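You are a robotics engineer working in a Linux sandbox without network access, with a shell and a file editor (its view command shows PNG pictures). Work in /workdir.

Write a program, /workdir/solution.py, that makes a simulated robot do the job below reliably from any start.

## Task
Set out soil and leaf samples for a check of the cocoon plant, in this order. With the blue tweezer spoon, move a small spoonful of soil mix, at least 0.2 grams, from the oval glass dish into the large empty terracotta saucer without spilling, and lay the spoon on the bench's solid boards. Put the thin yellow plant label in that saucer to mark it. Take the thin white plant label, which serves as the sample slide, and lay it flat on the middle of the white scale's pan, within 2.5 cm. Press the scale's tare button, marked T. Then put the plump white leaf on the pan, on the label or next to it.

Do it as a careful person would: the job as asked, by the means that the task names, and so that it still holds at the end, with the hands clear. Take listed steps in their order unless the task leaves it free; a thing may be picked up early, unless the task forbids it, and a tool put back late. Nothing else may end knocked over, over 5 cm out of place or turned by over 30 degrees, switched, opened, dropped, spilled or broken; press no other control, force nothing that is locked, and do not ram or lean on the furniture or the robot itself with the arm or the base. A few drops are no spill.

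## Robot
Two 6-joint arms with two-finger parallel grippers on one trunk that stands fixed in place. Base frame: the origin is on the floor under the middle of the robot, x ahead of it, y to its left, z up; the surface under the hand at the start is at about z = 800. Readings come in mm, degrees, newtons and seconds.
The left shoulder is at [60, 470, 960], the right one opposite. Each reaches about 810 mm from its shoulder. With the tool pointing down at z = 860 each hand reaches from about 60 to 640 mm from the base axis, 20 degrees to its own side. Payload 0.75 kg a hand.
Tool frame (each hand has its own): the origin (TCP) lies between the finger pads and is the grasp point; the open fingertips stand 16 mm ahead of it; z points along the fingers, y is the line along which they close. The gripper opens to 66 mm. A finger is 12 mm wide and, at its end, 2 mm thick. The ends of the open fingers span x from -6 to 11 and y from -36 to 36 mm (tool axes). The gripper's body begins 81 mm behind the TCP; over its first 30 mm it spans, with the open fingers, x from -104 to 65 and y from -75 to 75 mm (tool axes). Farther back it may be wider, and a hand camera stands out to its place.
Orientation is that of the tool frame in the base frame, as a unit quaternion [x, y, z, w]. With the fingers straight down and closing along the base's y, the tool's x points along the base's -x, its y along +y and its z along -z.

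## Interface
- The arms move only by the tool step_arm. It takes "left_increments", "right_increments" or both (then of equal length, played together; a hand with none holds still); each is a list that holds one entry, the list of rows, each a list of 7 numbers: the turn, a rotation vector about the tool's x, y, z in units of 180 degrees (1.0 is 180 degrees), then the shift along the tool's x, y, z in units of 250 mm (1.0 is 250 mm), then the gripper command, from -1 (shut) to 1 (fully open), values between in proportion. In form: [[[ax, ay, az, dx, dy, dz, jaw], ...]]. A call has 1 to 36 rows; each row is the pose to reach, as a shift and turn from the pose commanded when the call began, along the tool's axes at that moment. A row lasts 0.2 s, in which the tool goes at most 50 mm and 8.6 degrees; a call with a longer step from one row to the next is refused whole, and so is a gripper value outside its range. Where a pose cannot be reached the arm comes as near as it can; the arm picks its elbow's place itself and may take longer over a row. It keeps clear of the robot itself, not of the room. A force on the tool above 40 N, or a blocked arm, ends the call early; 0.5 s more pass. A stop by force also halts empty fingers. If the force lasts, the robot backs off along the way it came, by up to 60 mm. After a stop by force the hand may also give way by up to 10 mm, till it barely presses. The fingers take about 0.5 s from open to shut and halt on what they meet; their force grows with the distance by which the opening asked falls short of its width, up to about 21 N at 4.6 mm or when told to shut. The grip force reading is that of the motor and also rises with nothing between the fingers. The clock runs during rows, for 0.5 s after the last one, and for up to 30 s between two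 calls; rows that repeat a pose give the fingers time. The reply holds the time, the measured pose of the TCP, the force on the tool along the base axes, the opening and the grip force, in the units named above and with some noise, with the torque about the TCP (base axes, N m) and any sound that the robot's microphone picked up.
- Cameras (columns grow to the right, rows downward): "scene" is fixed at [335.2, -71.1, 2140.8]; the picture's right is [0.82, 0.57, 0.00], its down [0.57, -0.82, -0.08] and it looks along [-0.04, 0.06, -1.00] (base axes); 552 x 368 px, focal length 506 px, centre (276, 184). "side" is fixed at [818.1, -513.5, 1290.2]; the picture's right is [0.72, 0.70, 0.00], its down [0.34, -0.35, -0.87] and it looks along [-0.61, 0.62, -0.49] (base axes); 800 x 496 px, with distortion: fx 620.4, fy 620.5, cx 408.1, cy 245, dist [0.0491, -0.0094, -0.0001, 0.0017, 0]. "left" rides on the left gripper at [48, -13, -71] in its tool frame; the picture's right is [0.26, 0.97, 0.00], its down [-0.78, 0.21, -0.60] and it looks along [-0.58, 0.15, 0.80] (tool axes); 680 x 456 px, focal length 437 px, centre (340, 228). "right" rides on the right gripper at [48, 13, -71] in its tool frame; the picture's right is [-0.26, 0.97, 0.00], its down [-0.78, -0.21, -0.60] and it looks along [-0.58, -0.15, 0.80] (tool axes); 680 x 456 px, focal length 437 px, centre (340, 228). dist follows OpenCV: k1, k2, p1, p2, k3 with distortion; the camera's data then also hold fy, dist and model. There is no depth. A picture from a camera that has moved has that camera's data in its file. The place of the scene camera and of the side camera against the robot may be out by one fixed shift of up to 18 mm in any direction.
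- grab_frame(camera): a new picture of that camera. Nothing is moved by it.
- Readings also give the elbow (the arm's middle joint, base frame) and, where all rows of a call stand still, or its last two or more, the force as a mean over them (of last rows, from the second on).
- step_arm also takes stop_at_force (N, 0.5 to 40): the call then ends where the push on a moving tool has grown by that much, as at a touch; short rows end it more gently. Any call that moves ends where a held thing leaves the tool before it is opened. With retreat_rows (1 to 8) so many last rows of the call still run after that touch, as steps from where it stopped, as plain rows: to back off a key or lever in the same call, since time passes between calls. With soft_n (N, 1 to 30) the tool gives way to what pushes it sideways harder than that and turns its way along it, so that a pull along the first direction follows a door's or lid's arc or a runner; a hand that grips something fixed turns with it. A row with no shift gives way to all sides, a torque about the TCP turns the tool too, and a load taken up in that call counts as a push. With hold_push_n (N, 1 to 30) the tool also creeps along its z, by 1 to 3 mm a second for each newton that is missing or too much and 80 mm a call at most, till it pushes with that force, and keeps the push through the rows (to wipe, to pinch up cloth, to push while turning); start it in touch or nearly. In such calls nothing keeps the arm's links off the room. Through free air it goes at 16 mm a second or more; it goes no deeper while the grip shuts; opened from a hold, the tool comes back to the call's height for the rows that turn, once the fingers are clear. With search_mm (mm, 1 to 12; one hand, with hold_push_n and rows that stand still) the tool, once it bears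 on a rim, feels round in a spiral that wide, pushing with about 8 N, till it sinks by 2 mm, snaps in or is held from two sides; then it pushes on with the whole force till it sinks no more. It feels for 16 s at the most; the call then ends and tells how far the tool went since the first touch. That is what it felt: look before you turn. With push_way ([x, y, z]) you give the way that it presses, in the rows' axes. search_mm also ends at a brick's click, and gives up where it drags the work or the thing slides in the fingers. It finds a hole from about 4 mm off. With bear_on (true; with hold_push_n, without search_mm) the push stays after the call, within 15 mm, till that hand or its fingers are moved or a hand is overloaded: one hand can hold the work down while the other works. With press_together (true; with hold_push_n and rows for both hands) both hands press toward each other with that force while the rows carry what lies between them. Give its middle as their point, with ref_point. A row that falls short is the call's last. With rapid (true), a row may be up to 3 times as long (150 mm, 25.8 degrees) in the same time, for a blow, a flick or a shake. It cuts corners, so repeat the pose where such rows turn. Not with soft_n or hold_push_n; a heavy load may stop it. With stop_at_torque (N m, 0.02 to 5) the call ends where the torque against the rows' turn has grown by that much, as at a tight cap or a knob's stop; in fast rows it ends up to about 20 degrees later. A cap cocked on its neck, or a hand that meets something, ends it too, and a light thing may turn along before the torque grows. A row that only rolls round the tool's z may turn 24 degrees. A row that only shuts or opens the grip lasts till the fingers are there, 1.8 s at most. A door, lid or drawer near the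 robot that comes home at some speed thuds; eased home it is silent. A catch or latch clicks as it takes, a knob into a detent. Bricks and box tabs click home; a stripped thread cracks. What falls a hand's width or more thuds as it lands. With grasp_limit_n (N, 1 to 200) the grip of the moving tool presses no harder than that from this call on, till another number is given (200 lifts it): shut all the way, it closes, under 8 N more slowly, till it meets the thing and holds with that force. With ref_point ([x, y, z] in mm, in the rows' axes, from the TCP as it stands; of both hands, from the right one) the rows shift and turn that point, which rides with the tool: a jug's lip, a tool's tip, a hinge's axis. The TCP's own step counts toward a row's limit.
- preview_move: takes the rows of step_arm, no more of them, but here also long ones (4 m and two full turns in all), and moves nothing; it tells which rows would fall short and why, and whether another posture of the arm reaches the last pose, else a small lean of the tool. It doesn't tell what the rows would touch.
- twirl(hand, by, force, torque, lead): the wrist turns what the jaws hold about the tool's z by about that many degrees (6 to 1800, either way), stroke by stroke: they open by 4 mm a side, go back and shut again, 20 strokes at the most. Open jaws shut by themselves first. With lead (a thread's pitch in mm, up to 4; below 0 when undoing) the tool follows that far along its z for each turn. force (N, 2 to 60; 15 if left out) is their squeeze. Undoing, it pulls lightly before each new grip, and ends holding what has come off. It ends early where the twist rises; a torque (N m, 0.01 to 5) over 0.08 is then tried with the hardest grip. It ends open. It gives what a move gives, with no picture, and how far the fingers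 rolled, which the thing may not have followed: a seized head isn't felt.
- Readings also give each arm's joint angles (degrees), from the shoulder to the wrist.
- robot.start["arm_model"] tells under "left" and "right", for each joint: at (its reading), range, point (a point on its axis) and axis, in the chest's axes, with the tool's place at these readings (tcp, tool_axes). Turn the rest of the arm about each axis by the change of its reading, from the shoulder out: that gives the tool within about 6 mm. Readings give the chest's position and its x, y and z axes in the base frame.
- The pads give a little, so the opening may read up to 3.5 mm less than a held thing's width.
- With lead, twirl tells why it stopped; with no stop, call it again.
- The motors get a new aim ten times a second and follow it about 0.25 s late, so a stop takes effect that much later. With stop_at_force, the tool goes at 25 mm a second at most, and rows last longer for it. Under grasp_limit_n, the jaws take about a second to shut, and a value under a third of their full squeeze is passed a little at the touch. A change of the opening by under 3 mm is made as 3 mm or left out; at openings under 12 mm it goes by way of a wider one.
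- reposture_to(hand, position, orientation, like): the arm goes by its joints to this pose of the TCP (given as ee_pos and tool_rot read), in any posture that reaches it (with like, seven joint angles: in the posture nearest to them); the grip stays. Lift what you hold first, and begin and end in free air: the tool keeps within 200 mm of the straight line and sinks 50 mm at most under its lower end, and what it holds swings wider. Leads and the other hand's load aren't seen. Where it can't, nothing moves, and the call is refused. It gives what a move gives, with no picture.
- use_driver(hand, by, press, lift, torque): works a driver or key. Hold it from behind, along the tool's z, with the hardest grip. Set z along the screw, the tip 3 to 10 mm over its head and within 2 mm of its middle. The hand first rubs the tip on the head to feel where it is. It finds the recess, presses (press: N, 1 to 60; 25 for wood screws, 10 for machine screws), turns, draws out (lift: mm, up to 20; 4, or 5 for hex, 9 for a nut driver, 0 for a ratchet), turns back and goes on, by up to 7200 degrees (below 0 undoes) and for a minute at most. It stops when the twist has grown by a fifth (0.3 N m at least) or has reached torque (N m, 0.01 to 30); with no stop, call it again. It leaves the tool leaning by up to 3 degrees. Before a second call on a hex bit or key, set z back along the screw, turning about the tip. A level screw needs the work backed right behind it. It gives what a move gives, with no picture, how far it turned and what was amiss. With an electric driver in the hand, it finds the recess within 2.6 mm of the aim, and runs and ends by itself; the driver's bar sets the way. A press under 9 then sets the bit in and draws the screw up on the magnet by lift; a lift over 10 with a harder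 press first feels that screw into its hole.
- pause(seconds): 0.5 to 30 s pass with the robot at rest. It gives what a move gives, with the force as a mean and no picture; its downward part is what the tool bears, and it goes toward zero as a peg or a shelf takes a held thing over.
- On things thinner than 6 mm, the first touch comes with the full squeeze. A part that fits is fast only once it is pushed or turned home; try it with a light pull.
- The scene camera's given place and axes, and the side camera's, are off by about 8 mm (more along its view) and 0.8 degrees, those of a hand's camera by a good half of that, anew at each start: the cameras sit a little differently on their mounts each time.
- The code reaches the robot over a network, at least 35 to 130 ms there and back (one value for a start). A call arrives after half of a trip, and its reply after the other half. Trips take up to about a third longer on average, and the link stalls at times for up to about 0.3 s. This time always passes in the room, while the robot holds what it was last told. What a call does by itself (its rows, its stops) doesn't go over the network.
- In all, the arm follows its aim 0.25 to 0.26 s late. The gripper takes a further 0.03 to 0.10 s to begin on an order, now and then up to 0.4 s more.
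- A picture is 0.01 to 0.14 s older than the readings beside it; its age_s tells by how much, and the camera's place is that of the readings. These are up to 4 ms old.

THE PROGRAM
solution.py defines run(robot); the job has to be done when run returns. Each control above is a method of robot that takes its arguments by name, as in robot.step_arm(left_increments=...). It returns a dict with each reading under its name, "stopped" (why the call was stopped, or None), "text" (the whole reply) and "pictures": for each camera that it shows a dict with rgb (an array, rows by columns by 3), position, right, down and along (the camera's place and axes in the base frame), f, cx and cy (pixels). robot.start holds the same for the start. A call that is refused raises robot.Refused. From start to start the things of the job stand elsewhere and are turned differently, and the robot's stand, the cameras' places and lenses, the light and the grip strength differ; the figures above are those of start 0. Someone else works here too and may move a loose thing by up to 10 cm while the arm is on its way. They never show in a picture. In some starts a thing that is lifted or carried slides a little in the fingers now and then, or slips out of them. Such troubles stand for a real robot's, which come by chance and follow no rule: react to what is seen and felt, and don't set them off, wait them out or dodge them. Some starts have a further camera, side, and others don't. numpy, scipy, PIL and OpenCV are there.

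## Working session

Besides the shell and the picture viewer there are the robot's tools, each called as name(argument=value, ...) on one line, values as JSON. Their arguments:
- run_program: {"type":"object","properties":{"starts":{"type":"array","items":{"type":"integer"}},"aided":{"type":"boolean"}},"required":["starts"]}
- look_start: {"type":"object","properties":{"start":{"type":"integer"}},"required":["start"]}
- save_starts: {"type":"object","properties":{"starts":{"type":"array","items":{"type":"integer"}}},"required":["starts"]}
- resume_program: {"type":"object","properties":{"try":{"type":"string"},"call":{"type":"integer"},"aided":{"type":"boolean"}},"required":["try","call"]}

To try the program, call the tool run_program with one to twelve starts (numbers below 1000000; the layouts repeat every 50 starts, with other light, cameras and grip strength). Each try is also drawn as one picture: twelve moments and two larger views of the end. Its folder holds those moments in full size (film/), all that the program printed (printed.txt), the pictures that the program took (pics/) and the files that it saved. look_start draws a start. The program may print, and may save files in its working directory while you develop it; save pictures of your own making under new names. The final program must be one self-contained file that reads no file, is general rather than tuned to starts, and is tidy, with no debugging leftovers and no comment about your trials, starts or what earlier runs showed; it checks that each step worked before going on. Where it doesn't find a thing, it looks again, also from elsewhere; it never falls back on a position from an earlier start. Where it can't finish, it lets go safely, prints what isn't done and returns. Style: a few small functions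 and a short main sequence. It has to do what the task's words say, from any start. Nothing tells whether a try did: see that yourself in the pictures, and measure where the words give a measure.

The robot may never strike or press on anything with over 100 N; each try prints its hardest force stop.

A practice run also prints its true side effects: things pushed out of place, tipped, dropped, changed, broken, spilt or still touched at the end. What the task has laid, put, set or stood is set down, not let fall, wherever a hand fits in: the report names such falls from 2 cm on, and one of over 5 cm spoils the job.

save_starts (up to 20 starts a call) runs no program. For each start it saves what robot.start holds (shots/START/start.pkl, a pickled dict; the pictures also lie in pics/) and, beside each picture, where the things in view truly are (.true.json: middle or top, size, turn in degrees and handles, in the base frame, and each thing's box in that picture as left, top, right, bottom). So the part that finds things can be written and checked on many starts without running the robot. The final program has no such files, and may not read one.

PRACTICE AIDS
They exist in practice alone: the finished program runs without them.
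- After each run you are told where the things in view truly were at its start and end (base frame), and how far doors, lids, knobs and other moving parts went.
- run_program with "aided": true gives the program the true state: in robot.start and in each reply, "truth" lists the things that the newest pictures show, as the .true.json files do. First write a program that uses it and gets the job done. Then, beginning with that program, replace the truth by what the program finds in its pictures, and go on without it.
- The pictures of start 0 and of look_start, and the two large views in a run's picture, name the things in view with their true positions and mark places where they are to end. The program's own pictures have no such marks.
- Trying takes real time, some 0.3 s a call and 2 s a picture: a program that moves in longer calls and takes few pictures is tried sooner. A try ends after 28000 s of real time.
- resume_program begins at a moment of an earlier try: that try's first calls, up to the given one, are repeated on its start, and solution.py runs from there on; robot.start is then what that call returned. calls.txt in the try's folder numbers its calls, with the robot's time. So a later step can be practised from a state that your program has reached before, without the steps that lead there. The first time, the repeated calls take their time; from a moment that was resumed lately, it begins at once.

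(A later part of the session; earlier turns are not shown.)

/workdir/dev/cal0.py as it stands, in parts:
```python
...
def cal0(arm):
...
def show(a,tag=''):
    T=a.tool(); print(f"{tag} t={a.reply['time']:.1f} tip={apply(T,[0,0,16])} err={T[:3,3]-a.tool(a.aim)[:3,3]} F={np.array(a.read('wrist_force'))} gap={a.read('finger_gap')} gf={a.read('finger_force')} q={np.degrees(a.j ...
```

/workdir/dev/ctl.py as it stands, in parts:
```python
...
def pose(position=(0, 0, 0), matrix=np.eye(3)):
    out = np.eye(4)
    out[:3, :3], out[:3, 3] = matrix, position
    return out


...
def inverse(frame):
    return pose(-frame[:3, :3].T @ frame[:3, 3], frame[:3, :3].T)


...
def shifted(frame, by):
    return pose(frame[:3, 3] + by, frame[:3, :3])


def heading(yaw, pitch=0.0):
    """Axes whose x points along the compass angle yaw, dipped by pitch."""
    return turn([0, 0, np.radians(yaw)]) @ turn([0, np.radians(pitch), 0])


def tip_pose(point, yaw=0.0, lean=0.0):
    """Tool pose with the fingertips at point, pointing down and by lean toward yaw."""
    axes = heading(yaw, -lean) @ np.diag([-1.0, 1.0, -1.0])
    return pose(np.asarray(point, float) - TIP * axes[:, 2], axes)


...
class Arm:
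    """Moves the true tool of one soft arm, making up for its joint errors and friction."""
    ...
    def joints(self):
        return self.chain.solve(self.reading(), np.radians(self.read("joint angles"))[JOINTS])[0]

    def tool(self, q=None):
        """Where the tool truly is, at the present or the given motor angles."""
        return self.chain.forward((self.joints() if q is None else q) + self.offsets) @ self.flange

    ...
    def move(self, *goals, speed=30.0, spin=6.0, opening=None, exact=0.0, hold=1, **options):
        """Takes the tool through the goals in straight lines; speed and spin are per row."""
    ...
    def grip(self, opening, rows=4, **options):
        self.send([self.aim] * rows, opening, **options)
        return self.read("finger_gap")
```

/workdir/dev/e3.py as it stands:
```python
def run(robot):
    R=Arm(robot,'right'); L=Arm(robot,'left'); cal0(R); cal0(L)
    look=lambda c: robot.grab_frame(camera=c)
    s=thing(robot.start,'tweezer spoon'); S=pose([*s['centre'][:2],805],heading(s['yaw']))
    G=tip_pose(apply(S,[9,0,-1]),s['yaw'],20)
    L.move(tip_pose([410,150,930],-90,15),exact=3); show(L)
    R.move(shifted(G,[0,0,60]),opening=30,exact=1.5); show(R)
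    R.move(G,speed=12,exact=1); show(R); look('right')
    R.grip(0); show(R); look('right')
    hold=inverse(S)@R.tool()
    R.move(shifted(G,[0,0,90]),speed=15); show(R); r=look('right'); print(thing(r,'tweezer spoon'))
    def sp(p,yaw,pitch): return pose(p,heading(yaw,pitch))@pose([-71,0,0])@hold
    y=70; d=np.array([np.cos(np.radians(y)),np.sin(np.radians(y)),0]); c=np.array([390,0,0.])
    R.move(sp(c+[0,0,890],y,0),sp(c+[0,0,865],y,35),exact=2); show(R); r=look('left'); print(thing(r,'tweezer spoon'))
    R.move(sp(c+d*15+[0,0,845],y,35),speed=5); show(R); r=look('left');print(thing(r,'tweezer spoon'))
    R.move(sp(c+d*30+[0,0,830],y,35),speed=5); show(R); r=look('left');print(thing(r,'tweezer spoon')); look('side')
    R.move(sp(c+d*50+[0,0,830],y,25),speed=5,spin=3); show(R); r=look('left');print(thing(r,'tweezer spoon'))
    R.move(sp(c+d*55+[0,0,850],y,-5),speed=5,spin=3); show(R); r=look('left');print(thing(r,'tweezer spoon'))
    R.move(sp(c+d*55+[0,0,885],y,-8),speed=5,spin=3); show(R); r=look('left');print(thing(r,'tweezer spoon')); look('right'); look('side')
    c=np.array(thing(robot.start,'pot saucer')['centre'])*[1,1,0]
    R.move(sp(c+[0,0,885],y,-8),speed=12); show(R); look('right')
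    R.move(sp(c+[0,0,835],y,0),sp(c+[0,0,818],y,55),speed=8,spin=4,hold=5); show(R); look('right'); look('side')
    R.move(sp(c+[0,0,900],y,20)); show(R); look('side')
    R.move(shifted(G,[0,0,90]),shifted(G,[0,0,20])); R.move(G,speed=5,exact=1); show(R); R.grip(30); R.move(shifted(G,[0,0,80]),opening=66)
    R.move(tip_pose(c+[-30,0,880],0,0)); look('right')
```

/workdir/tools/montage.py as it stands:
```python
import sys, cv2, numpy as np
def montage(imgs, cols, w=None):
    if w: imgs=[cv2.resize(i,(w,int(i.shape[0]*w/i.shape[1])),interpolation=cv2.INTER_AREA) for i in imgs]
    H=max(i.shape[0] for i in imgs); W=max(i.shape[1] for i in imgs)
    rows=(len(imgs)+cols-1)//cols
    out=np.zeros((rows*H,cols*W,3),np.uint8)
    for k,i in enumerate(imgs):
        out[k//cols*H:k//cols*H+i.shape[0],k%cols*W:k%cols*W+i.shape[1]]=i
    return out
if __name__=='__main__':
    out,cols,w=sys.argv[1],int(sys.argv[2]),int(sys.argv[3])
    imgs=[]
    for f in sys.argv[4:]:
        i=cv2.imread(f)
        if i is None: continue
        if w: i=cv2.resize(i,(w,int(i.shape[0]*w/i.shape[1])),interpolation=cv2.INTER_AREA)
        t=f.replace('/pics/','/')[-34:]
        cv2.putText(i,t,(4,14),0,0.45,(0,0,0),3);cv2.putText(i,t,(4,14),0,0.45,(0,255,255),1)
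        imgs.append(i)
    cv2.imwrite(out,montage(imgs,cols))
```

run_program(starts=[0], aided=true)

```text
start 0: the program crashed; ended at 26 s after 16 calls; force stops 0; side effects: blue spoon is still touched; label doesn't lie flat; picture: runs/006_start0/film.png
truly, at the start (base frame, mm): tweezer spoon middle [270.0, -167.0, 805.0], turned 85.0 degrees; oval glass dish middle [410.0, 45.0, 826.0], turned 0.0 degrees; pot saucer middle [430.0, -160.0, 810.0], turned -90.0 degrees; potting bench top [460.0, 0.0, 800.0], turned -90.0 degrees; plant label middle [570.0, -130.0, 861.0], turned 0.0 degrees; plant label middle [576.0, 220.0, 848.0], turned 0.0 degrees; kitchen scale pan top [408.0, 290.0, 818.0], turned -90.0 degrees; kitchen scale tare button middle [304.0, 235.0, 819.0], slid to -0.0 (shut 0.0, open 2.0); cocoon plant leaf middle [535.0, 279.0, 805.0], turned -129.0 degrees; sprung prong of the tweezer spoon middle [261.0, -194.0, 805.0], turned to -0.0 degrees (shut 0.0, open 15.0); kitchen scale middle [390.0, 290.0, 809.0], turned -90.0 degrees; little terracotta pot middle [570.0, -130.0, 830.0], turned -90.0 degrees; shrivelled leaf middle [543.0, -232.0, 803.0], turned -55.0 degrees; tool drawer middle [416.0, 0.0, 705.0], slid to 0.0 (shut 0.0, open 320.0); little terracotta pot middle [620.0, 220.0, 830.0], turned -90.0 degrees; cream glazed pot middle [575.0, -385.0, 858.0], turned -90.0 degrees
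truly, at the end (base frame, mm): tweezer spoon middle [368.0, -55.0, 905.0], turned 70.0 degrees; oval glass dish middle [410.0, 45.0, 826.0], turned 0.0 degrees; pot saucer middle [430.0, -160.0, 810.0], turned -90.0 degrees; plant label middle [570.0, -130.0, 861.0], turned 0.0 degrees; plant label middle [576.0, 220.0, 848.0], turned 0.0 degrees; kitchen scale pan top [408.0, 290.0, 818.0], turned -90.0 degrees; kitchen scale tare button middle [304.0, 235.0, 819.0], slid to -0.0 (shut 0.0, open 2.0); cocoon plant leaf middle [535.0, 279.0, 805.0], turned -129.0 degrees; sprung prong of the tweezer spoon middle [354.0, -74.0, 921.0], turned to -0.0 degrees (shut 0.0, open 15.0); kitchen scale middle [390.0, 290.0, 809.0], turned -90.0 degrees; tool drawer middle [416.0, 0.0, 705.0], slid to 0.0 (shut 0.0, open 320.0); little terracotta pot middle [570.0, -130.0, 830.0], turned -90.0 degrees; little terracotta pot middle [620.0, 220.0, 830.0], turned -90.0 degrees; shrivelled leaf middle [543.0, -232.0, 803.0], turned -55.0 degrees; fertiliser saucer middle [625.0, 390.0, 809.0], turned -90.0 degrees; cream glazed pot middle [575.0, -385.0, 858.0], turned -90.0 degrees
truly, parts that move: kitchen scale tare button slides from 0 (shut) to 2 (open) mm: -0 at the start, -0 to -0 on the way, -0 at the end; sprung prong of the tweezer spoon turns from 0 (shut) to 15 (open) degrees: -0 at the start, -0 to -0 on the way, -0 at the end; tool drawer slides from 0 (shut) to 320 (open) mm: 0 at the start, 0 to 0 on the way, 0 at the end
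finger [-6.2 -3.7 -0.7] [-0.7 -5.4  1.7  3.1 -1.3 -2.8  0.6  5.4]
[2.9 0.  2.2]
finger [-0.3 -2.7  0.5] [ 1.2 -2.6 -0.8  6.   2.  -3.7 -2.7  0.5]
[1.7 0.5 2. ]
     settle [-0.3 -0.6  1. ] [-0.  -0.  -0.1  0.3  0.2 -0.1] [0 1 0 1 0 0]
 t=4.6 tip=[409.6 149.3 931. ] err=[-0.3 -0.6  1. ] F=[-13.8   9.6  -0.9] gap=66.0 gf=0.1 q=[ 37  17  88  13  63 -56]  []
     settle [-0.7  0.6  1.3] [ 0.2 -0.2 -0.1 -0.3  0.2  0.5] [0 1 1 1 0 0]
     settle [-0.   0.6  0.9] [ 0.1 -0.1  0.  -0.1 -0.1  0.3] [0 1 1 1 0 0]
 t=10.5 tip=[ 270.8 -157.4  864.9] err=[-0.   0.6  0.9] F=[2.1 4.  6.9] gap=29.9 gf=0.0 q=[ 50   4 124  16  36 -53]  []
     settle [ 1.9 -0.3  2. ] [-0.4 -0.3 -0.1  0.4  0.2 -0.5] [0 1 1 1 0 0]
     settle [ 1.8 -0.4 -0.4] [-0.3  0.1  0.2  0.9 -0.5 -0.9] [1 1 1 0 0 1]
     settle [-1.9  0.6  0.8] [ 0.4 -0.2  0.  -0.7  0.1  0.6] [1 0 0 0 1 1]
     settle [1.3 0.5 0.4] [-0.1 -0.  -0.   0.2 -0.3 -0.5] [0 1 0 1 0 0]
 t=16.7 tip=[ 270.5 -157.9  803.6] err=[-0.4  0.2 -0.4] F=[-7.  -9.1  1.4] gap=29.9 gf=0.1 q=[ 50  12 127  23  25 -61]  []
 t=18.4 tip=[ 269.8 -157.   803.9] err=[-0.9  1.  -0.1] F=[-6.5 -5.8  1.7] gap=7.1 gf=21.2 q=[ 50  12 127  24  26 -61]  []
 t=21.0 tip=[ 268.8 -157.4  893.9] err=[-2.   0.6 -0.1] F=[ -1.8  -1.2 -11. ] gap=7.1 gf=20.7 q=[ 50   0 121  14  42 -50]  []
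{'name': 'tweezer spoon', 'centre': [268.0, -168.0, 896.0], 'size': [145.0, 19.0, 11.0], 'yaw': 85.0, 'tilt': 0, 'foot_top_z': [890.0, 901.0]}
     settle [ 0.   1.  -2.8] [ 0.1  0.7 -0.8 -0.2  0.2 -0. ] [1 1 0 0 1 0]
     settle [-0.5  1.  -1.3] [ 0.1  0.8 -1.3 -0.1  0.7 -0. ] [0 0 1 1 0 0]
 t=25.7 tip=[371.2 -46.3 897.8] err=[-0.5  1.  -1.3] F=[14.1 20.8  3.3] gap=7.1 gf=21.0 q=[ 55  58  23  -6 113 -20]  []
{'name': 'tweezer spoon', 'centre': [368.0, -55.0, 905.0], 'size': [145.0, 19.0, 11.0], 'yaw': 70.0, 'tilt': 35, 'foot_top_z': [859.0, 951.0]}
Traceback (most recent call last):
  File "solution.py", line 235, in run
    R.move(sp(c+d*15+[0,0,845],y,35),speed=5); show(R); r=look('left');print(thing(r,'tweezer spoon'))
    ~~~~~~^^^^^^^^^^^^^^^^^^^^^^^^^^^^^^^^^^^
  File "solution.py", line 177, in move
    raise Unfinished(f"the {self.side} hand cannot reach {np.round(goal[:3, 3])}")
<run_path>.Unfinished: the right hand cannot reach [378. -29. 895.]
```

```bash
cd /workdir; sed -i "s/s\['yaw'\],20)/s['yaw'],35)/; s/c=np.array(\[390,0,0.\])/c=np.array([380,-15,0.])/; s/y=70;/y=60;/; s/print(thing(r,'tweezer spoon'))/pt(r,R,hold)/g" dev/e3.py
cat >> dev/cal0.py <<'E'
def pt(r,arm,hold,name='tweezer spoon'):
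    E=arm.tool()@inverse(hold)
    for t in r['truth']:
        if t['name']==name: print('      true',t['centre'],t['yaw'],t['tilt'],'expected',E[:3,3],round(np.degrees(np.arctan2(E[1,0],E[0,0]))),round(np.degrees(np.arccos(E[2,2]))))
E
sed -i "/print('     settle'/d" dev/ctl.py
cat dev/ctl.py dev/cal0.py dev/e3.py > solution.py
```

```text
(no output)
```

run_program(starts=[0], aided=true)

```text
start 0: the program ran to its end; ended at 70 s after 46 calls; force stops 0; side effects: label doesn't lie flat; picture: runs/007_start0/film.png
truly, at the start (base frame, mm): tweezer spoon middle [270.0, -167.0, 805.0], turned 85.0 degrees; oval glass dish middle [410.0, 45.0, 826.0], turned 0.0 degrees; pot saucer middle [430.0, -160.0, 810.0], turned -90.0 degrees; potting bench top [460.0, 0.0, 800.0], turned -90.0 degrees; plant label middle [570.0, -130.0, 861.0], turned 0.0 degrees; plant label middle [576.0, 220.0, 848.0], turned 0.0 degrees; kitchen scale pan top [408.0, 290.0, 818.0], turned -90.0 degrees; kitchen scale tare button middle [304.0, 235.0, 819.0], slid to -0.0 (shut 0.0, open 2.0); cocoon plant leaf middle [535.0, 279.0, 805.0], turned -129.0 degrees; sprung prong of the tweezer spoon middle [261.0, -194.0, 805.0], turned to -0.0 degrees (shut 0.0, open 15.0); kitchen scale middle [390.0, 290.0, 809.0], turned -90.0 degrees; little terracotta pot middle [570.0, -130.0, 830.0], turned -90.0 degrees; shrivelled leaf middle [543.0, -232.0, 803.0], turned -55.0 degrees; tool drawer middle [416.0, 0.0, 705.0], slid to 0.0 (shut 0.0, open 320.0); little terracotta pot middle [620.0, 220.0, 830.0], turned -90.0 degrees; cream glazed pot middle [575.0, -385.0, 858.0], turned -90.0 degrees
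truly, at the end (base frame, mm): tweezer spoon middle [269.0, -168.0, 805.0], turned 86.0 degrees; oval glass dish middle [410.0, 45.0, 826.0], turned 0.0 degrees; pot saucer middle [430.0, -160.0, 810.0], turned -90.0 degrees; potting bench top [460.0, 0.0, 800.0], turned -90.0 degrees; plant label middle [570.0, -130.0, 861.0], turned 0.0 degrees; plant label middle [576.0, 220.0, 848.0], turned 0.0 degrees; kitchen scale pan top [408.0, 290.0, 818.0], turned -90.0 degrees; kitchen scale tare button middle [304.0, 235.0, 819.0], slid to -0.0 (shut 0.0, open 2.0); cocoon plant leaf middle [535.0, 279.0, 805.0], turned -129.0 degrees; sprung prong of the tweezer spoon middle [260.0, -195.0, 805.0], turned to -0.0 degrees (shut 0.0, open 15.0); shrivelled leaf middle [543.0, -232.0, 803.0], turned -55.0 degrees; little terracotta pot middle [570.0, -130.0, 830.0], turned -90.0 degrees; kitchen scale middle [390.0, 290.0, 809.0], turned -90.0 degrees; little terracotta pot middle [620.0, 220.0, 830.0], turned -90.0 degrees; tool drawer middle [416.0, 0.0, 705.0], slid to 0.0 (shut 0.0, open 320.0); cream glazed pot middle [575.0, -385.0, 858.0], turned -90.0 degrees
truly, parts that move: kitchen scale tare button slides from 0 (shut) to 2 (open) mm: -0 at the start, -0 to -0 on the way, -0 at the end; sprung prong of the tweezer spoon turns from 0 (shut) to 15 (open) degrees: -0 at the start, -0 to -0 on the way, -0 at the end; tool drawer slides from 0 (shut) to 320 (open) mm: 0 at the start, 0 to 0 on the way, 0 at the end
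 -2.8  0.6  5.4]
[2.9 0.  2.2]
finger [-0.3 -2.7  0.5] [ 1.2 -2.6 -0.8  6.   2.  -3.7 -2.7  0.5]
[1.7 0.5 2. ]
 t=4.6 tip=[410.6 149.8 931.1] err=[ 0.6 -0.2  1.1] F=[-14.    9.9  -1.4] gap=66.0 gf=0.1 q=[ 37  17  88  13  63 -55]  []
 t=10.5 tip=[ 269.5 -158.2  863.3] err=[-1.2 -0.1 -0.7] F=[-10.9  -8.9   1.2] gap=29.9 gf=0.0 q=[ 44   1 134  53  27 -92]  []
 t=16.7 tip=[ 272.1 -157.4  804.2] err=[1.3 0.6 0.1] F=[-10.   -8.3   4.1] gap=29.9 gf=0.1 q=[  43   12  136   82   22 -123]  []
 t=18.4 tip=[ 272.4 -157.3  804.2] err=[1.6 0.7 0.2] F=[-5.6 -5.6  4.9] gap=7.1 gf=20.3 q=[  43   12  136   81   22 -123]  []
 t=21.0 tip=[ 270.  -158.5  894.6] err=[-0.7 -0.6  0.6] F=[ -2.2   0.5 -11.6] gap=7.1 gf=20.6 q=[ 43  -3 132  44  32 -82]  []
      true [269.0, -169.0, 897.0] 85.0 0 expected [ 267.7 -168.2  895.4] 85 0
 t=25.7 tip=[356.2 -59.2 898.3] err=[ 0.2  0.4 -1.1] F=[-1.8 -4.7 -8.2] gap=7.1 gf=20.7 q=[ 54  34  67  -2  79 -10]  []
      true [352.0, -66.0, 906.0] 60.0 35 expected [351.1 -65.  904.7] 60 35
 t=28.0 tip=[364.2 -45.6 878.4] err=[ 0.6  1.  -1. ] F=[-13.2 -19.   -0.8] gap=7.1 gf=20.9 q=[ 55  38  64  -2  77 -10]  []
      true [360.0, -53.0, 886.0] 60.0 35 expected [359.1 -51.4 884.7] 60 35
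 t=30.1 tip=[371.4 -34.  863.2] err=[ 0.2 -0.3 -1.2] F=[-14.7 -22.5  -2.6] gap=7.1 gf=21.0 q=[ 55  42  59  -2  78 -10]  []
      true [367.0, -41.0, 871.0] 60.0 35 expected [366.3 -39.8 869.6] 60 35
 t=32.1 tip=[375.4 -20.4 848.5] err=[-2.8  0.4 -6.5] F=[14.9 22.5 -2.8] gap=7.1 gf=20.6 q=[ 55  38  70   0  62 -11]  []
      true [370.0, -29.0, 855.0] 61.0 26 expected [369.9 -27.1 853.6] 61 26
 t=35.6 tip=[379.3 -18.  850.4] err=[0.8 2.6 6.3] F=[10.6 14.2 -0.7] gap=7.1 gf=20.6 q=[ 53  25 104  21  10 -32]  []
      true [372.0, -27.0, 852.0] 59.0 7 expected [373.  -25.8 850.2] 60 6
 t=38.2 tip=[376.5 -21.2 869.9] err=[-1.9 -0.7 -5.7] F=[ 9.8 13.6 -6.3] gap=7.1 gf=20.3 q=[ 53  22 105  22  12 -33]  []
      true [369.0, -31.0, 872.0] 60.0 6 expected [370.3 -29.1 869.5] 60 7
 t=43.5 tip=[ 399.9 -211.8  875.5] err=[-1.1  1.2 -0.3] F=[12.2  8.7 -6.4] gap=7.1 gf=21.0 q=[  26    6  130   75   23 -107]  []
 t=50.2 tip=[ 413.5 -189.8  867.2] err=[ 0.   1.9 -0.4] F=[-16.  -16.2  -1.4] gap=7.1 gf=20.7 q=[ 42  39  67  -8  92 -22]  []
 t=52.8 tip=[ 401.2 -208.5  918.8] err=[-1.1  2.1 -1.3] F=[13.7 10.7  0. ] gap=7.1 gf=20.7 q=[ 34   9 104   7  54 -35]  []
 t=61.7 tip=[ 270.7 -157.6  803.9] err=[-0.   0.5 -0.1] F=[-9.3 -7.7  5.9] gap=7.1 gf=20.9 q=[  44   12  136   79   22 -122]  []
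```

```bash
cd /workdir; d=runs/007_start0/pics; ls $d/*.png | tr '\n' ' '; python3 tools/montage.py view/m1.png 3 600 $(ls $d/*.png | grep -v 000_ | sed -n '2p;4,7p;9,20p')
```

```text
runs/007_start0/pics/000_left.png runs/007_start0/pics/000_right.png runs/007_start0/pics/000_scene.png runs/007_start0/pics/000_side.png runs/007_start0/pics/011_right.png runs/007_start0/pics/013_right.png runs/007_start0/pics/016_right.png runs/007_start0/pics/019_left.png runs/007_start0/pics/022_left.png runs/007_start0/pics/024_left.png runs/007_start0/pics/025_side.png runs/007_start0/pics/027_left.png runs/007_start0/pics/030_left.png runs/007_start0/pics/032_left.png runs/007_start0/pics/033_right.png runs/007_start0/pics/034_side.png runs/007_start0/pics/037_right.png runs/007_start0/pics/040_right.png runs/007_start0/pics/041_side.png runs/007_start0/pics/043_side.png runs/007_start0/pics/056_right.png 
```

View /workdir/view/m1.png

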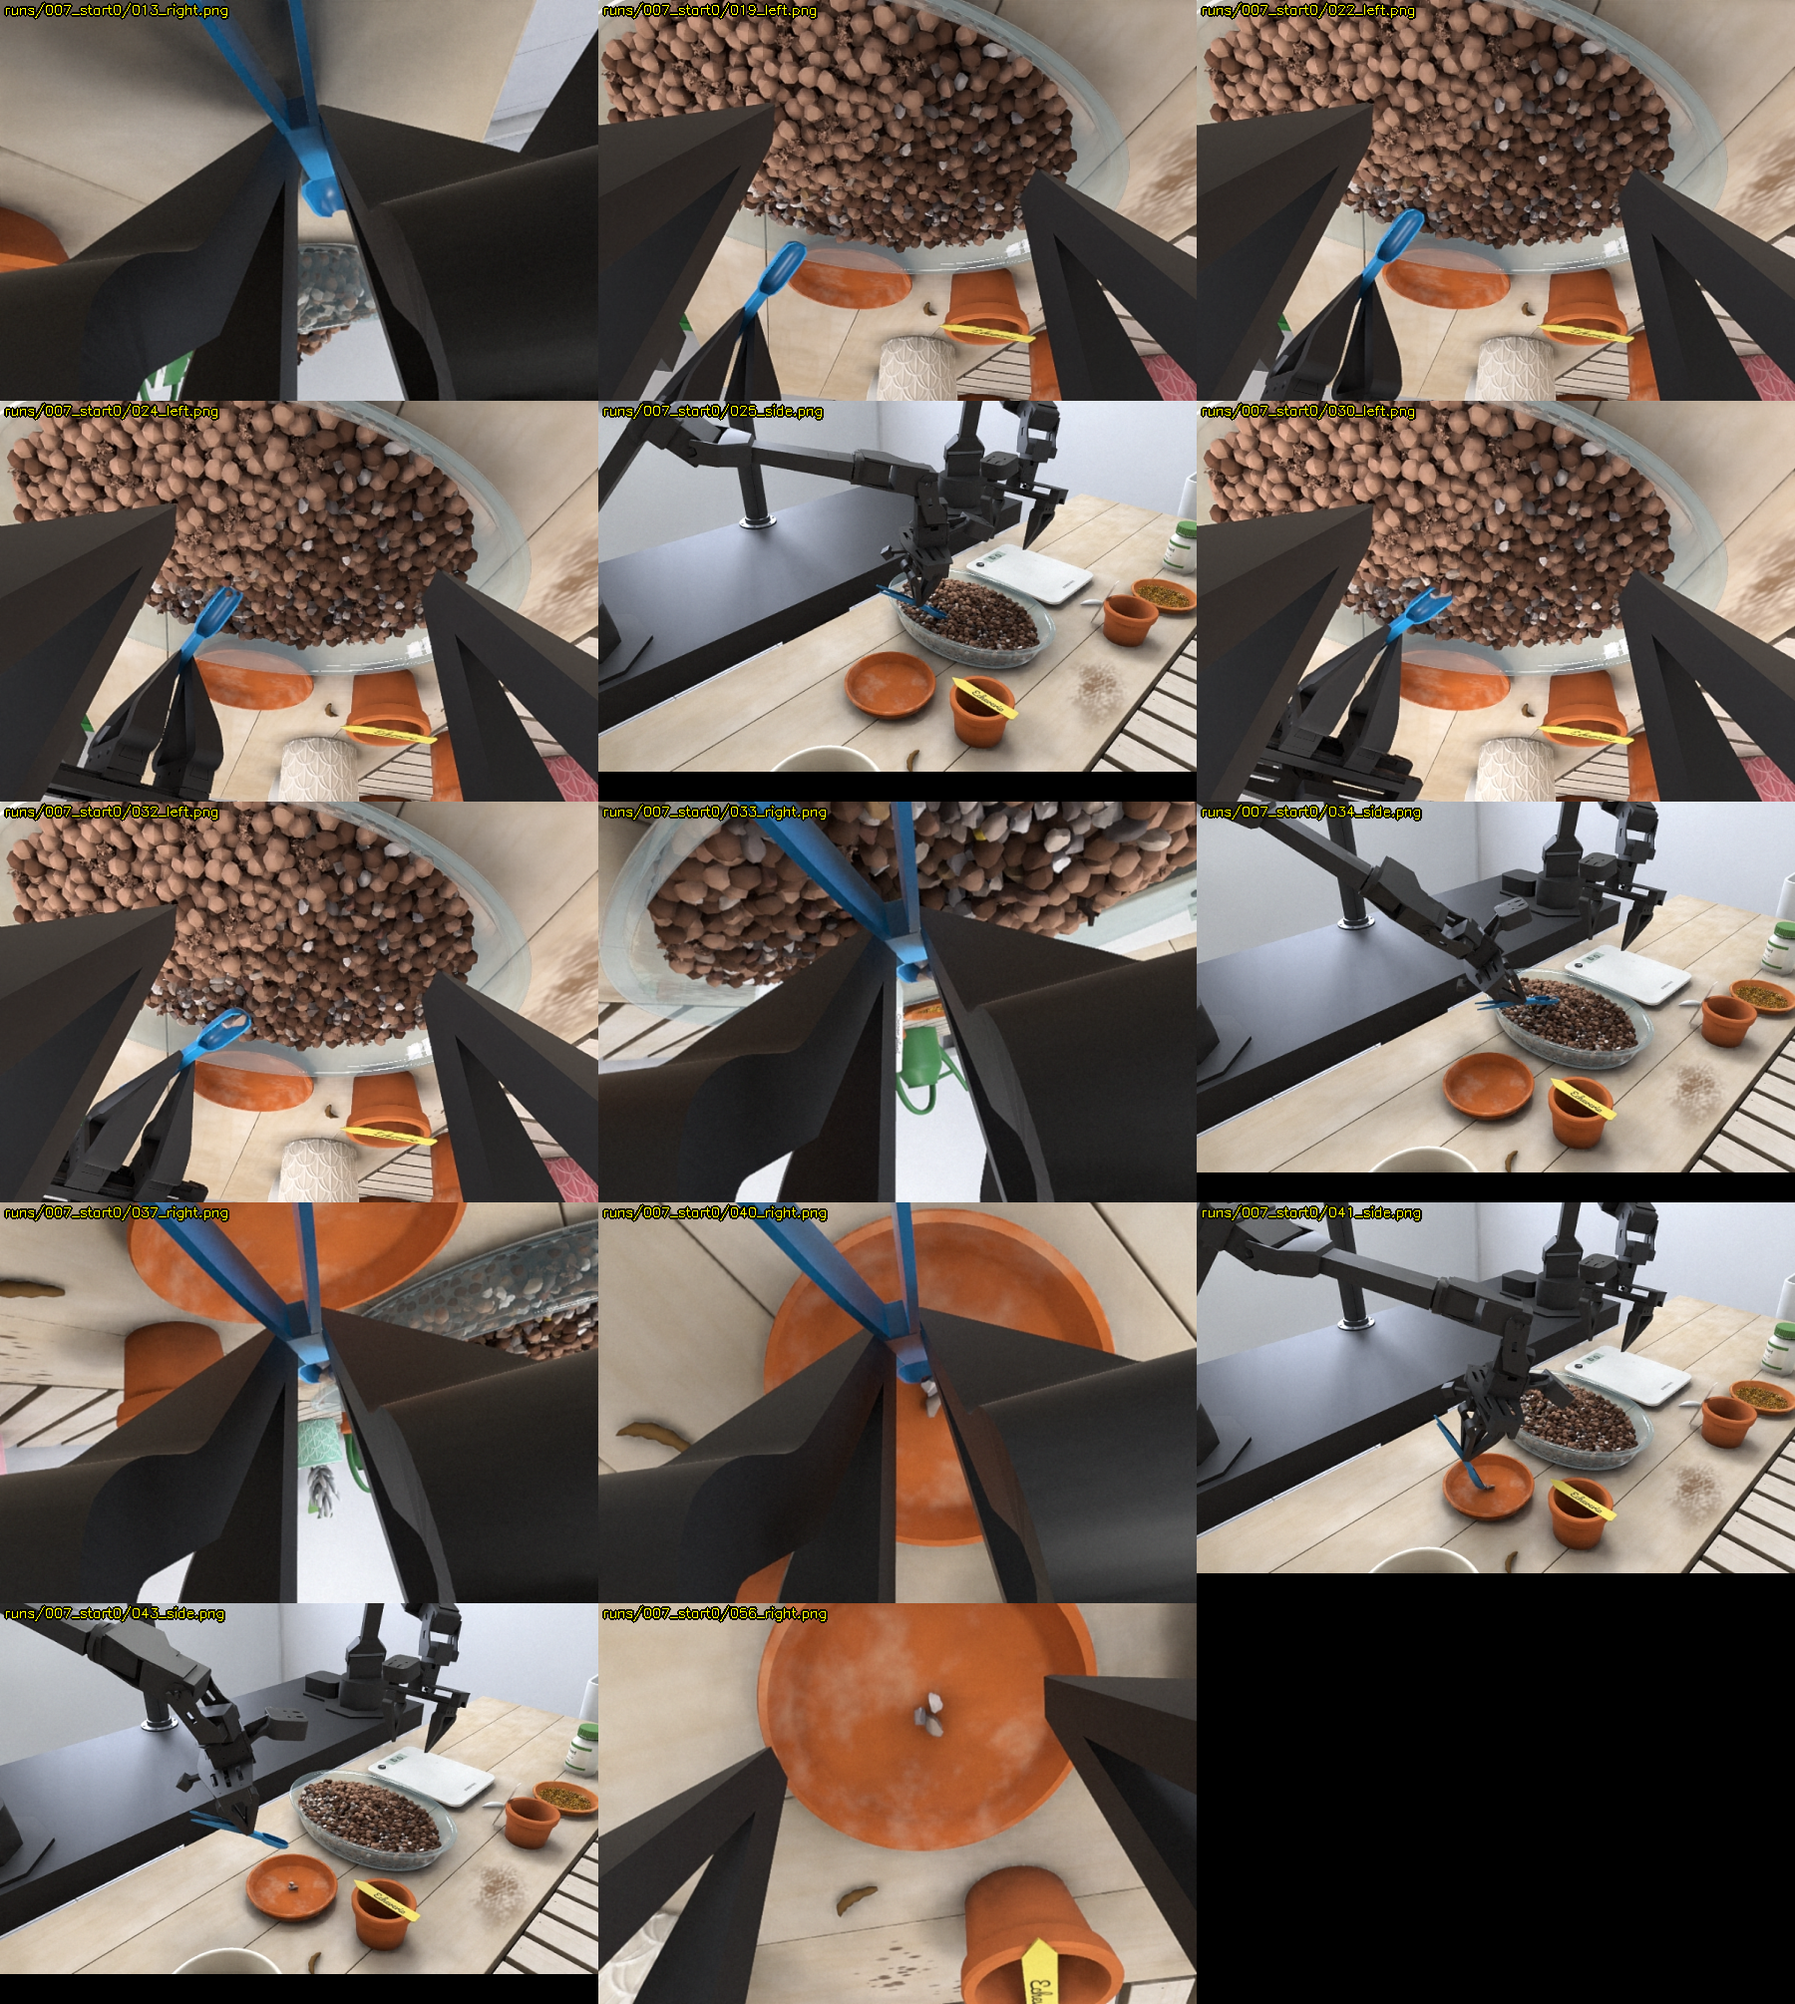

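```bash
cd /workdir
cat >> dev/cal0.py <<'E'
def jshow(a): print('        jerr',np.round(np.degrees(a.joints()-a.aim),2).tolist(),a.rising,'lag',np.round(np.degrees(a.lag[a.rising,np.arange(6)]),2).tolist())
def tr(r,name):
    for t in r['truth']:
        if t['name']==name: print('      true',name,t['centre'],t.get('yaw'),t.get('tilt'),t.get('foot_top_z'),t.get('now'))
E
cat > dev/e4.py <<'E'
def run(robot):
    R=Arm(robot,'right'); L=Arm(robot,'left'); cal0(R); cal0(L)
    look=lambda c: robot.grab_frame(camera=c)
    G=tip_pose([570,-130,857],0,25)
    R.move(shifted(G,[0,0,40]),opening=34); show(R); jshow(R)
    R.move(G,speed=8,exact=1.5); show(R); look('right')
    R.grip(0,rows=7,grasp_limit_n=5); show(R); tr(look('right'),'plant label')
    R.move(shifted(G,[0,0,40]),speed=10); show(R); jshow(R); tr(look('right'),'plant label')
    P=tip_pose([430,-160,809],0,25)
    R.move(shifted(P,[0,0,80]),shifted(P,[0,0,25])); show(R);jshow(R); R.move(P,speed=5,exact=1.5); show(R); tr(look('right'),'plant label'); look('side')
    R.grip(30); R.move(shifted(P,[0,0,80]),opening=30); tr(look('right'),'plant label')
    u=np.array([np.cos(np.radians(76)),0,np.sin(np.radians(76))]); n=np.array([u[2],0,-u[0]])
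    c=np.array([576,220,848.])
    G=tip_pose(c+38*u+4*n,0,60)
    L.move(G@pose([0,0,-50]),opening=36); show(L); jshow(L); look('left')
    L.move(G,speed=8,exact=1.5); show(L); tr(look('left'),'plant label')
    L.grip(0,rows=7,grasp_limit_n=5); show(L); tr(look('left'),'plant label')
    W=pose(c,heading(0,-76)); hold=inverse(W)@L.tool()
    L.move(shifted(G,[-15,0,50]),speed=10); show(L); jshow(L); tr(look('left'),'plant label')
    P=pose([408,290,818+7])@hold
    L.move(shifted(P,[0,0,70]),shifted(P,[0,0,20])); show(L); jshow(L); L.move(P,speed=5,exact=1.5); show(L); tr(look('left'),'plant label')
    L.grip(30); L.move(shifted(P,[0,0,60])); tr(look('left'),'plant label')
    B=tip_pose([304,235,821],0,0)
    L.move(shifted(B,[0,0,60]),opening=66); look('left'); L.grip(0,grasp_limit_n=200)
    L.move(shifted(B,[0,0,8]),speed=10,exact=1); show(L); look('left')
    for d in(0,3,6,9,12,16):
        L.move(shifted(B,[0,0,-d]),speed=3); show(L); tr(look('left'),'kitchen scale tare button')
    L.move(shifted(B,[0,0,60]),opening=66); look('left')
    G=tip_pose([535,279,803],51-0,10)
    L.move(shifted(G,[0,0,70]),opening=30); look('left'); L.move(G,speed=8,exact=1.5); show(L); look('left')
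    L.grip(0,rows=8,grasp_limit_n=3); show(L); L.move(shifted(G,[0,0,70]),speed=10); show(L); tr(look('left'),'cocoon plant leaf')
    P=tip_pose([408,320,822],0,10)
    L.move(shifted(P,[0,0,50])); L.move(P,speed=6,exact=1.5); L.grip(30); L.move(shifted(P,[-40,0,100]),opening=66); tr(look('left'),'cocoon plant leaf');look('side')
E
cat dev/ctl.py dev/cal0.py dev/e4.py > solution.py
```

```text
(no output)
```

run_program(starts=[0], aided=true)

```text
start 0: the program ran to its end; ended at 90 s after 68 calls; force stops 0; side effects: none; picture: runs/008_start0/film.png
truly, at the start (base frame, mm): tweezer spoon middle [270.0, -167.0, 805.0], turned 85.0 degrees; oval glass dish middle [410.0, 45.0, 826.0], turned 0.0 degrees; pot saucer middle [430.0, -160.0, 810.0], turned -90.0 degrees; potting bench top [460.0, 0.0, 800.0], turned -90.0 degrees; plant label middle [570.0, -130.0, 861.0], turned 0.0 degrees; plant label middle [576.0, 220.0, 848.0], turned 0.0 degrees; kitchen scale pan top [408.0, 290.0, 818.0], turned -90.0 degrees; kitchen scale tare button middle [304.0, 235.0, 819.0], slid to -0.0 (shut 0.0, open 2.0); cocoon plant leaf middle [535.0, 279.0, 805.0], turned -129.0 degrees; sprung prong of the tweezer spoon middle [261.0, -194.0, 805.0], turned to -0.0 degrees (shut 0.0, open 15.0); kitchen scale middle [390.0, 290.0, 809.0], turned -90.0 degrees; little terracotta pot middle [570.0, -130.0, 830.0], turned -90.0 degrees; shrivelled leaf middle [543.0, -232.0, 803.0], turned -55.0 degrees; tool drawer middle [416.0, 0.0, 705.0], slid to 0.0 (shut 0.0, open 320.0); little terracotta pot middle [620.0, 220.0, 830.0], turned -90.0 degrees; cream glazed pot middle [575.0, -385.0, 858.0], turned -90.0 degrees
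truly, at the end (base frame, mm): tweezer spoon middle [270.0, -167.0, 805.0], turned 85.0 degrees; oval glass dish middle [410.0, 45.0, 826.0], turned 0.0 degrees; pot saucer middle [430.0, -160.0, 810.0], turned -90.0 degrees; potting bench top [460.0, 0.0, 800.0], turned -90.0 degrees; plant label middle [431.0, -157.0, 805.0], turned 1.0 degrees; plant label middle [410.0, 291.0, 818.0], turned 0.0 degrees; kitchen scale pan top [408.0, 290.0, 818.0], turned -90.0 degrees; kitchen scale tare button middle [304.0, 235.0, 819.0], slid to -0.0 (shut 0.0, open 2.0); cocoon plant leaf middle [408.0, 320.0, 823.0], turned -179.0 degrees; kitchen scale middle [390.0, 290.0, 809.0], turned -90.0 degrees; little terracotta pot middle [570.0, -130.0, 830.0], turned -90.0 degrees; shrivelled leaf middle [543.0, -232.0, 803.0], turned -55.0 degrees; sprung prong of the tweezer spoon middle [261.0, -194.0, 805.0], turned to -0.0 degrees (shut 0.0, open 15.0); tool drawer middle [416.0, 0.0, 705.0], slid to 0.0 (shut 0.0, open 320.0); cream glazed pot middle [575.0, -385.0, 858.0], turned -90.0 degrees; little terracotta pot middle [620.0, 220.0, 830.0], turned -90.0 degrees
truly, parts that move: kitchen scale tare button slides from 0 (shut) to 2 (open) mm: -0 at the start, -0 to 2 on the way, -0 at the end; sprung prong of the tweezer spoon turns from 0 (shut) to 15 (open) degrees: -0 at the start, -0 to -0 on the way, -0 at the end; tool drawer slides from 0 (shut) to 320 (open) mm: 0 at the start, 0 to 0 on the way, 0 at the end
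0] -2.0 76 [844.0, 941.0] None
 t=37.8 tip=[445.8 291.1 840.3] err=[ 0.3 -0.3 -0. ] F=[-0.7  0.4  4.8] gap=15.6 gf=6.1 q=[22 32 83  5 78 22]  []
        jerr [-0.02, 0.18, -0.27, 0.08, 0.26, 0.24] [0 1 1 1 0 0] lag [0.24, -0.55, -0.38, -0.1, 0.22, -0.14]
 t=39.8 tip=[445.9 291.  820.8] err=[ 0.4 -0.4  0.6] F=[ 3.4 -1.   5.8] gap=15.6 gf=6.3 q=[22 34 84  5 75 21]  []
      true plant label [431.0, -157.0, 805.0] 1.0 0 [805.0, 806.0] None
      true plant label [411.0, 291.0, 822.0] 0.0 6 [818.0, 826.0] None
      true plant label [431.0, -157.0, 805.0] 1.0 0 [805.0, 806.0] None
      true plant label [411.0, 291.0, 818.0] 0.0 0 [818.0, 819.0] None
 t=52.2 tip=[304.3 234.6 829.2] err=[ 0.4 -0.3  0.2] F=[ 5.1 -4.6 -8. ] gap=0.0 gf=16.0 q=[ 43  10 120   0  48  46]  []
 t=53.9 tip=[304.  234.7 821.3] err=[ 0.  -0.2  0.3] F=[ 1.4 -2.2  7. ] gap=0.0 gf=16.4 q=[ 43  11 121   0  46  46]  []
      true kitchen scale tare button [304.0, 235.0, 819.0] None None None -0.0
 t=55.2 tip=[304.2 234.5 818.7] err=[ 0.2 -0.4  0.7] F=[ 1.1 -2.3  6.4] gap=0.0 gf=16.1 q=[ 43  11 121   0  46  46]  []
      true kitchen scale tare button [304.0, 235.0, 819.0] None None None 0.1
 t=56.5 tip=[304.5 234.5 816.8] err=[ 0.6 -0.4  1.8] F=[ 0.  -0.7 13.1] gap=0.0 gf=16.4 q=[ 43  12 121   0  46  46]  ['heard: click']
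      true kitchen scale tare button [304.0, 235.0, 817.0] None None None 2.0
 t=57.8 tip=[304.8 234.5 816.6] err=[ 0.7 -0.4  4.6] F=[ 1.2 -3.3 23.5] gap=0.0 gf=16.3 q=[ 44  12 121   0  45  46]  []
      true kitchen scale tare button [304.0, 235.0, 817.0] None None None 2.0
 t=59.1 tip=[304.8 234.5 816.6] err=[ 0.7 -0.4  7.6] F=[-0.9 -1.5 28.8] gap=0.0 gf=16.6 q=[ 44  12 121   0  45  46]  []
      true kitchen scale tare button [304.0, 235.0, 817.0] None None None 2.0
 t=60.4 tip=[305.  234.5 816.5] err=[ 1.  -0.4 11.5] F=[-4.   1.5 38. ] gap=0.0 gf=16.1 q=[ 44  12 121   0  45  46]  []
      true kitchen scale tare button [304.0, 235.0, 817.0] None None None 2.0
 t=72.5 tip=[535.2 279.4 802.2] err=[ 0.2  0.4 -0.8] F=[ 7.4 -4.1 -7. ] gap=29.9 gf=0.0 q=[ 26  39  77 -11  60  84]  []
 t=76.2 tip=[536.8 278.8 805.4] err=[ 1.7 -0.1  2.4] F=[ 1.4 -1.3 -0.9] gap=10.3 gf=7.1 q=[ 25  39  77 -11  61  84]  []
 t=78.8 tip=[534.6 277.8 868.8] err=[-0.3 -1.  -4.2] F=[-0.4 -1.  -9. ] gap=10.3 gf=6.7 q=[ 25  34  73 -10  70  82]  []
      true cocoon plant leaf [535.0, 277.0, 870.0] -128.0 27 [862.0, 877.0] None
      true cocoon plant leaf [408.0, 320.0, 823.0] -179.0 30 [815.0, 831.0] None
```

```bash
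cd /workdir; d=runs/008_start0/pics; sed -n '5,32p' runs/008_start0/printed.txt | cut -c1-170; python3 tools/montage.py view/m1.png 4 450 $(ls $d/*.png | grep -v 000_ | sed -n '2p;4,6p;7p;9,14p;17p;21,26p')
```

```text
 t=3.0 tip=[ 568.6 -129.   896.9] err=[-1.3  1.  -0. ] F=[-20.  -15.8  -1.2] gap=34.0 gf=0.1 q=[ 39  42  56 -19  63  39]  []
        jerr [0.09, 0.16, -0.4, 0.31, 0.56, -0.18] [0 1 0 0 0 0] lag [0.1, -0.55, 0.5, 0.1, 0.25, 0.1]
 t=5.2 tip=[ 569.5 -128.8  857.6] err=[-0.4  1.1  0.6] F=[6.2 5.  6.4] gap=34.0 gf=0.0 q=[ 39  44  60 -19  57  42]  []
 t=8.7 tip=[ 568.5 -129.6  854.8] err=[-1.3  0.4 -2.2] F=[-8.  -5.7  1.3] gap=15.9 gf=4.1 q=[ 39  44  60 -19  57  42]  []
      true plant label [570.0, -129.0, 861.0] 0.0 0 [860.0, 863.0] None
      true plant label [576.0, 220.0, 848.0] 0.0 76 [800.0, 897.0] None
 t=10.8 tip=[ 568.3 -129.7  886.9] err=[ -1.5   0.4 -10. ] F=[-3.  -2.6 -9.4] gap=15.9 gf=4.0 q=[ 39  43  56 -19  63  40]  []
        jerr [0.05, 0.91, 0.03, 0.23, -0.02, -0.03] [0 0 0 1 1 0] lag [0.1, 1.05, 0.5, -0.1, -0.25, 0.1]
      true plant label [570.0, -130.0, 892.0] 0.0 1 [890.0, 894.0] None
      true plant label [576.0, 220.0, 848.0] 0.0 76 [800.0, 897.0] None
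 t=13.6 tip=[ 428.9 -159.1  835.9] err=[-1.1  0.8  1.9] F=[3.2 3.5 5.1] gap=15.9 gf=4.7 q=[ 48  24 101 -30  41  63]  []
        jerr [0.12, -0.3, 0.06, 0.24, 0.09, -0.14] [1 1 1 0 0 1] lag [-0.15, -0.55, -0.38, 0.1, 0.25, -0.15]
 t=16.8 tip=[ 429.3 -158.9  809.3] err=[-0.7  1.1  0.3] F=[3.1 3.8 6.1] gap=15.9 gf=4.4 q=[ 48  27 102 -33  37  66]  []
      true plant label [431.0, -157.0, 815.0] 1.0 1 [814.0, 817.0] None
      true plant label [576.0, 220.0, 848.0] 0.0 76 [800.0, 897.0] None
      true plant label [431.0, -157.0, 805.0] 1.0 0 [805.0, 806.0] None
      true plant label [576.0, 220.0, 848.0] 0.0 76 [800.0, 897.0] None
 t=23.7 tip=[545.4 219.7 910. ] err=[-0.4 -0.3  1.2] F=[-10.5   8.5   3.6] gap=36.1 gf=0.0 q=[ 40  20 110 -96  33 122]  []
        jerr [-0.04, -0.26, -0.06, 0.74, -0.33, -0.39] [0 1 0 0 1 1] lag [0.1, -0.55, 0.5, 0.1, -0.25, -0.15]
 t=27.2 tip=[589.4 220.8 883.3] err=[ 0.3  0.9 -0.6] F=[ 2.5 -3.   4.7] gap=36.1 gf=0.1 q=[  36   29  102 -100   30  123]  []
      true plant label [431.0, -157.0, 805.0] 1.0 0 [805.0, 806.0] None
      true plant label [576.0, 220.0, 848.0] 0.0 76 [800.0, 897.0] None
 t=30.8 tip=[589.7 221.4 883.3] err=[ 0.6  1.3 -0.6] F=[ 2.9 -1.   5.3] gap=15.6 gf=6.8 q=[  36   29  102 -100   31  124]  []
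      true plant label [431.0, -157.0, 805.0] 1.0 0 [805.0, 806.0] None
      true plant label [575.0, 221.0, 849.0] -2.0 72 [801.0, 897.0] None
 t=33.0 tip=[573.6 219.7 926.5] err=[-0.4 -0.3 -7.2] F=[14.  -8.2 -7.4] gap=15.6 gf=5.6 q=[ 37  22 103 -89  31 111]  []
        jerr [0.06, 0.78, -0.07, 0.18, 0.03, 0.09] [1 0 1 1 1 0] lag [-0.15, 1.05, -0.38, -0.1, -0.25, -0.14]
      true plant label [431.0, -157.0, 805.0] 1.0 0 [805.0, 806.0] None
```

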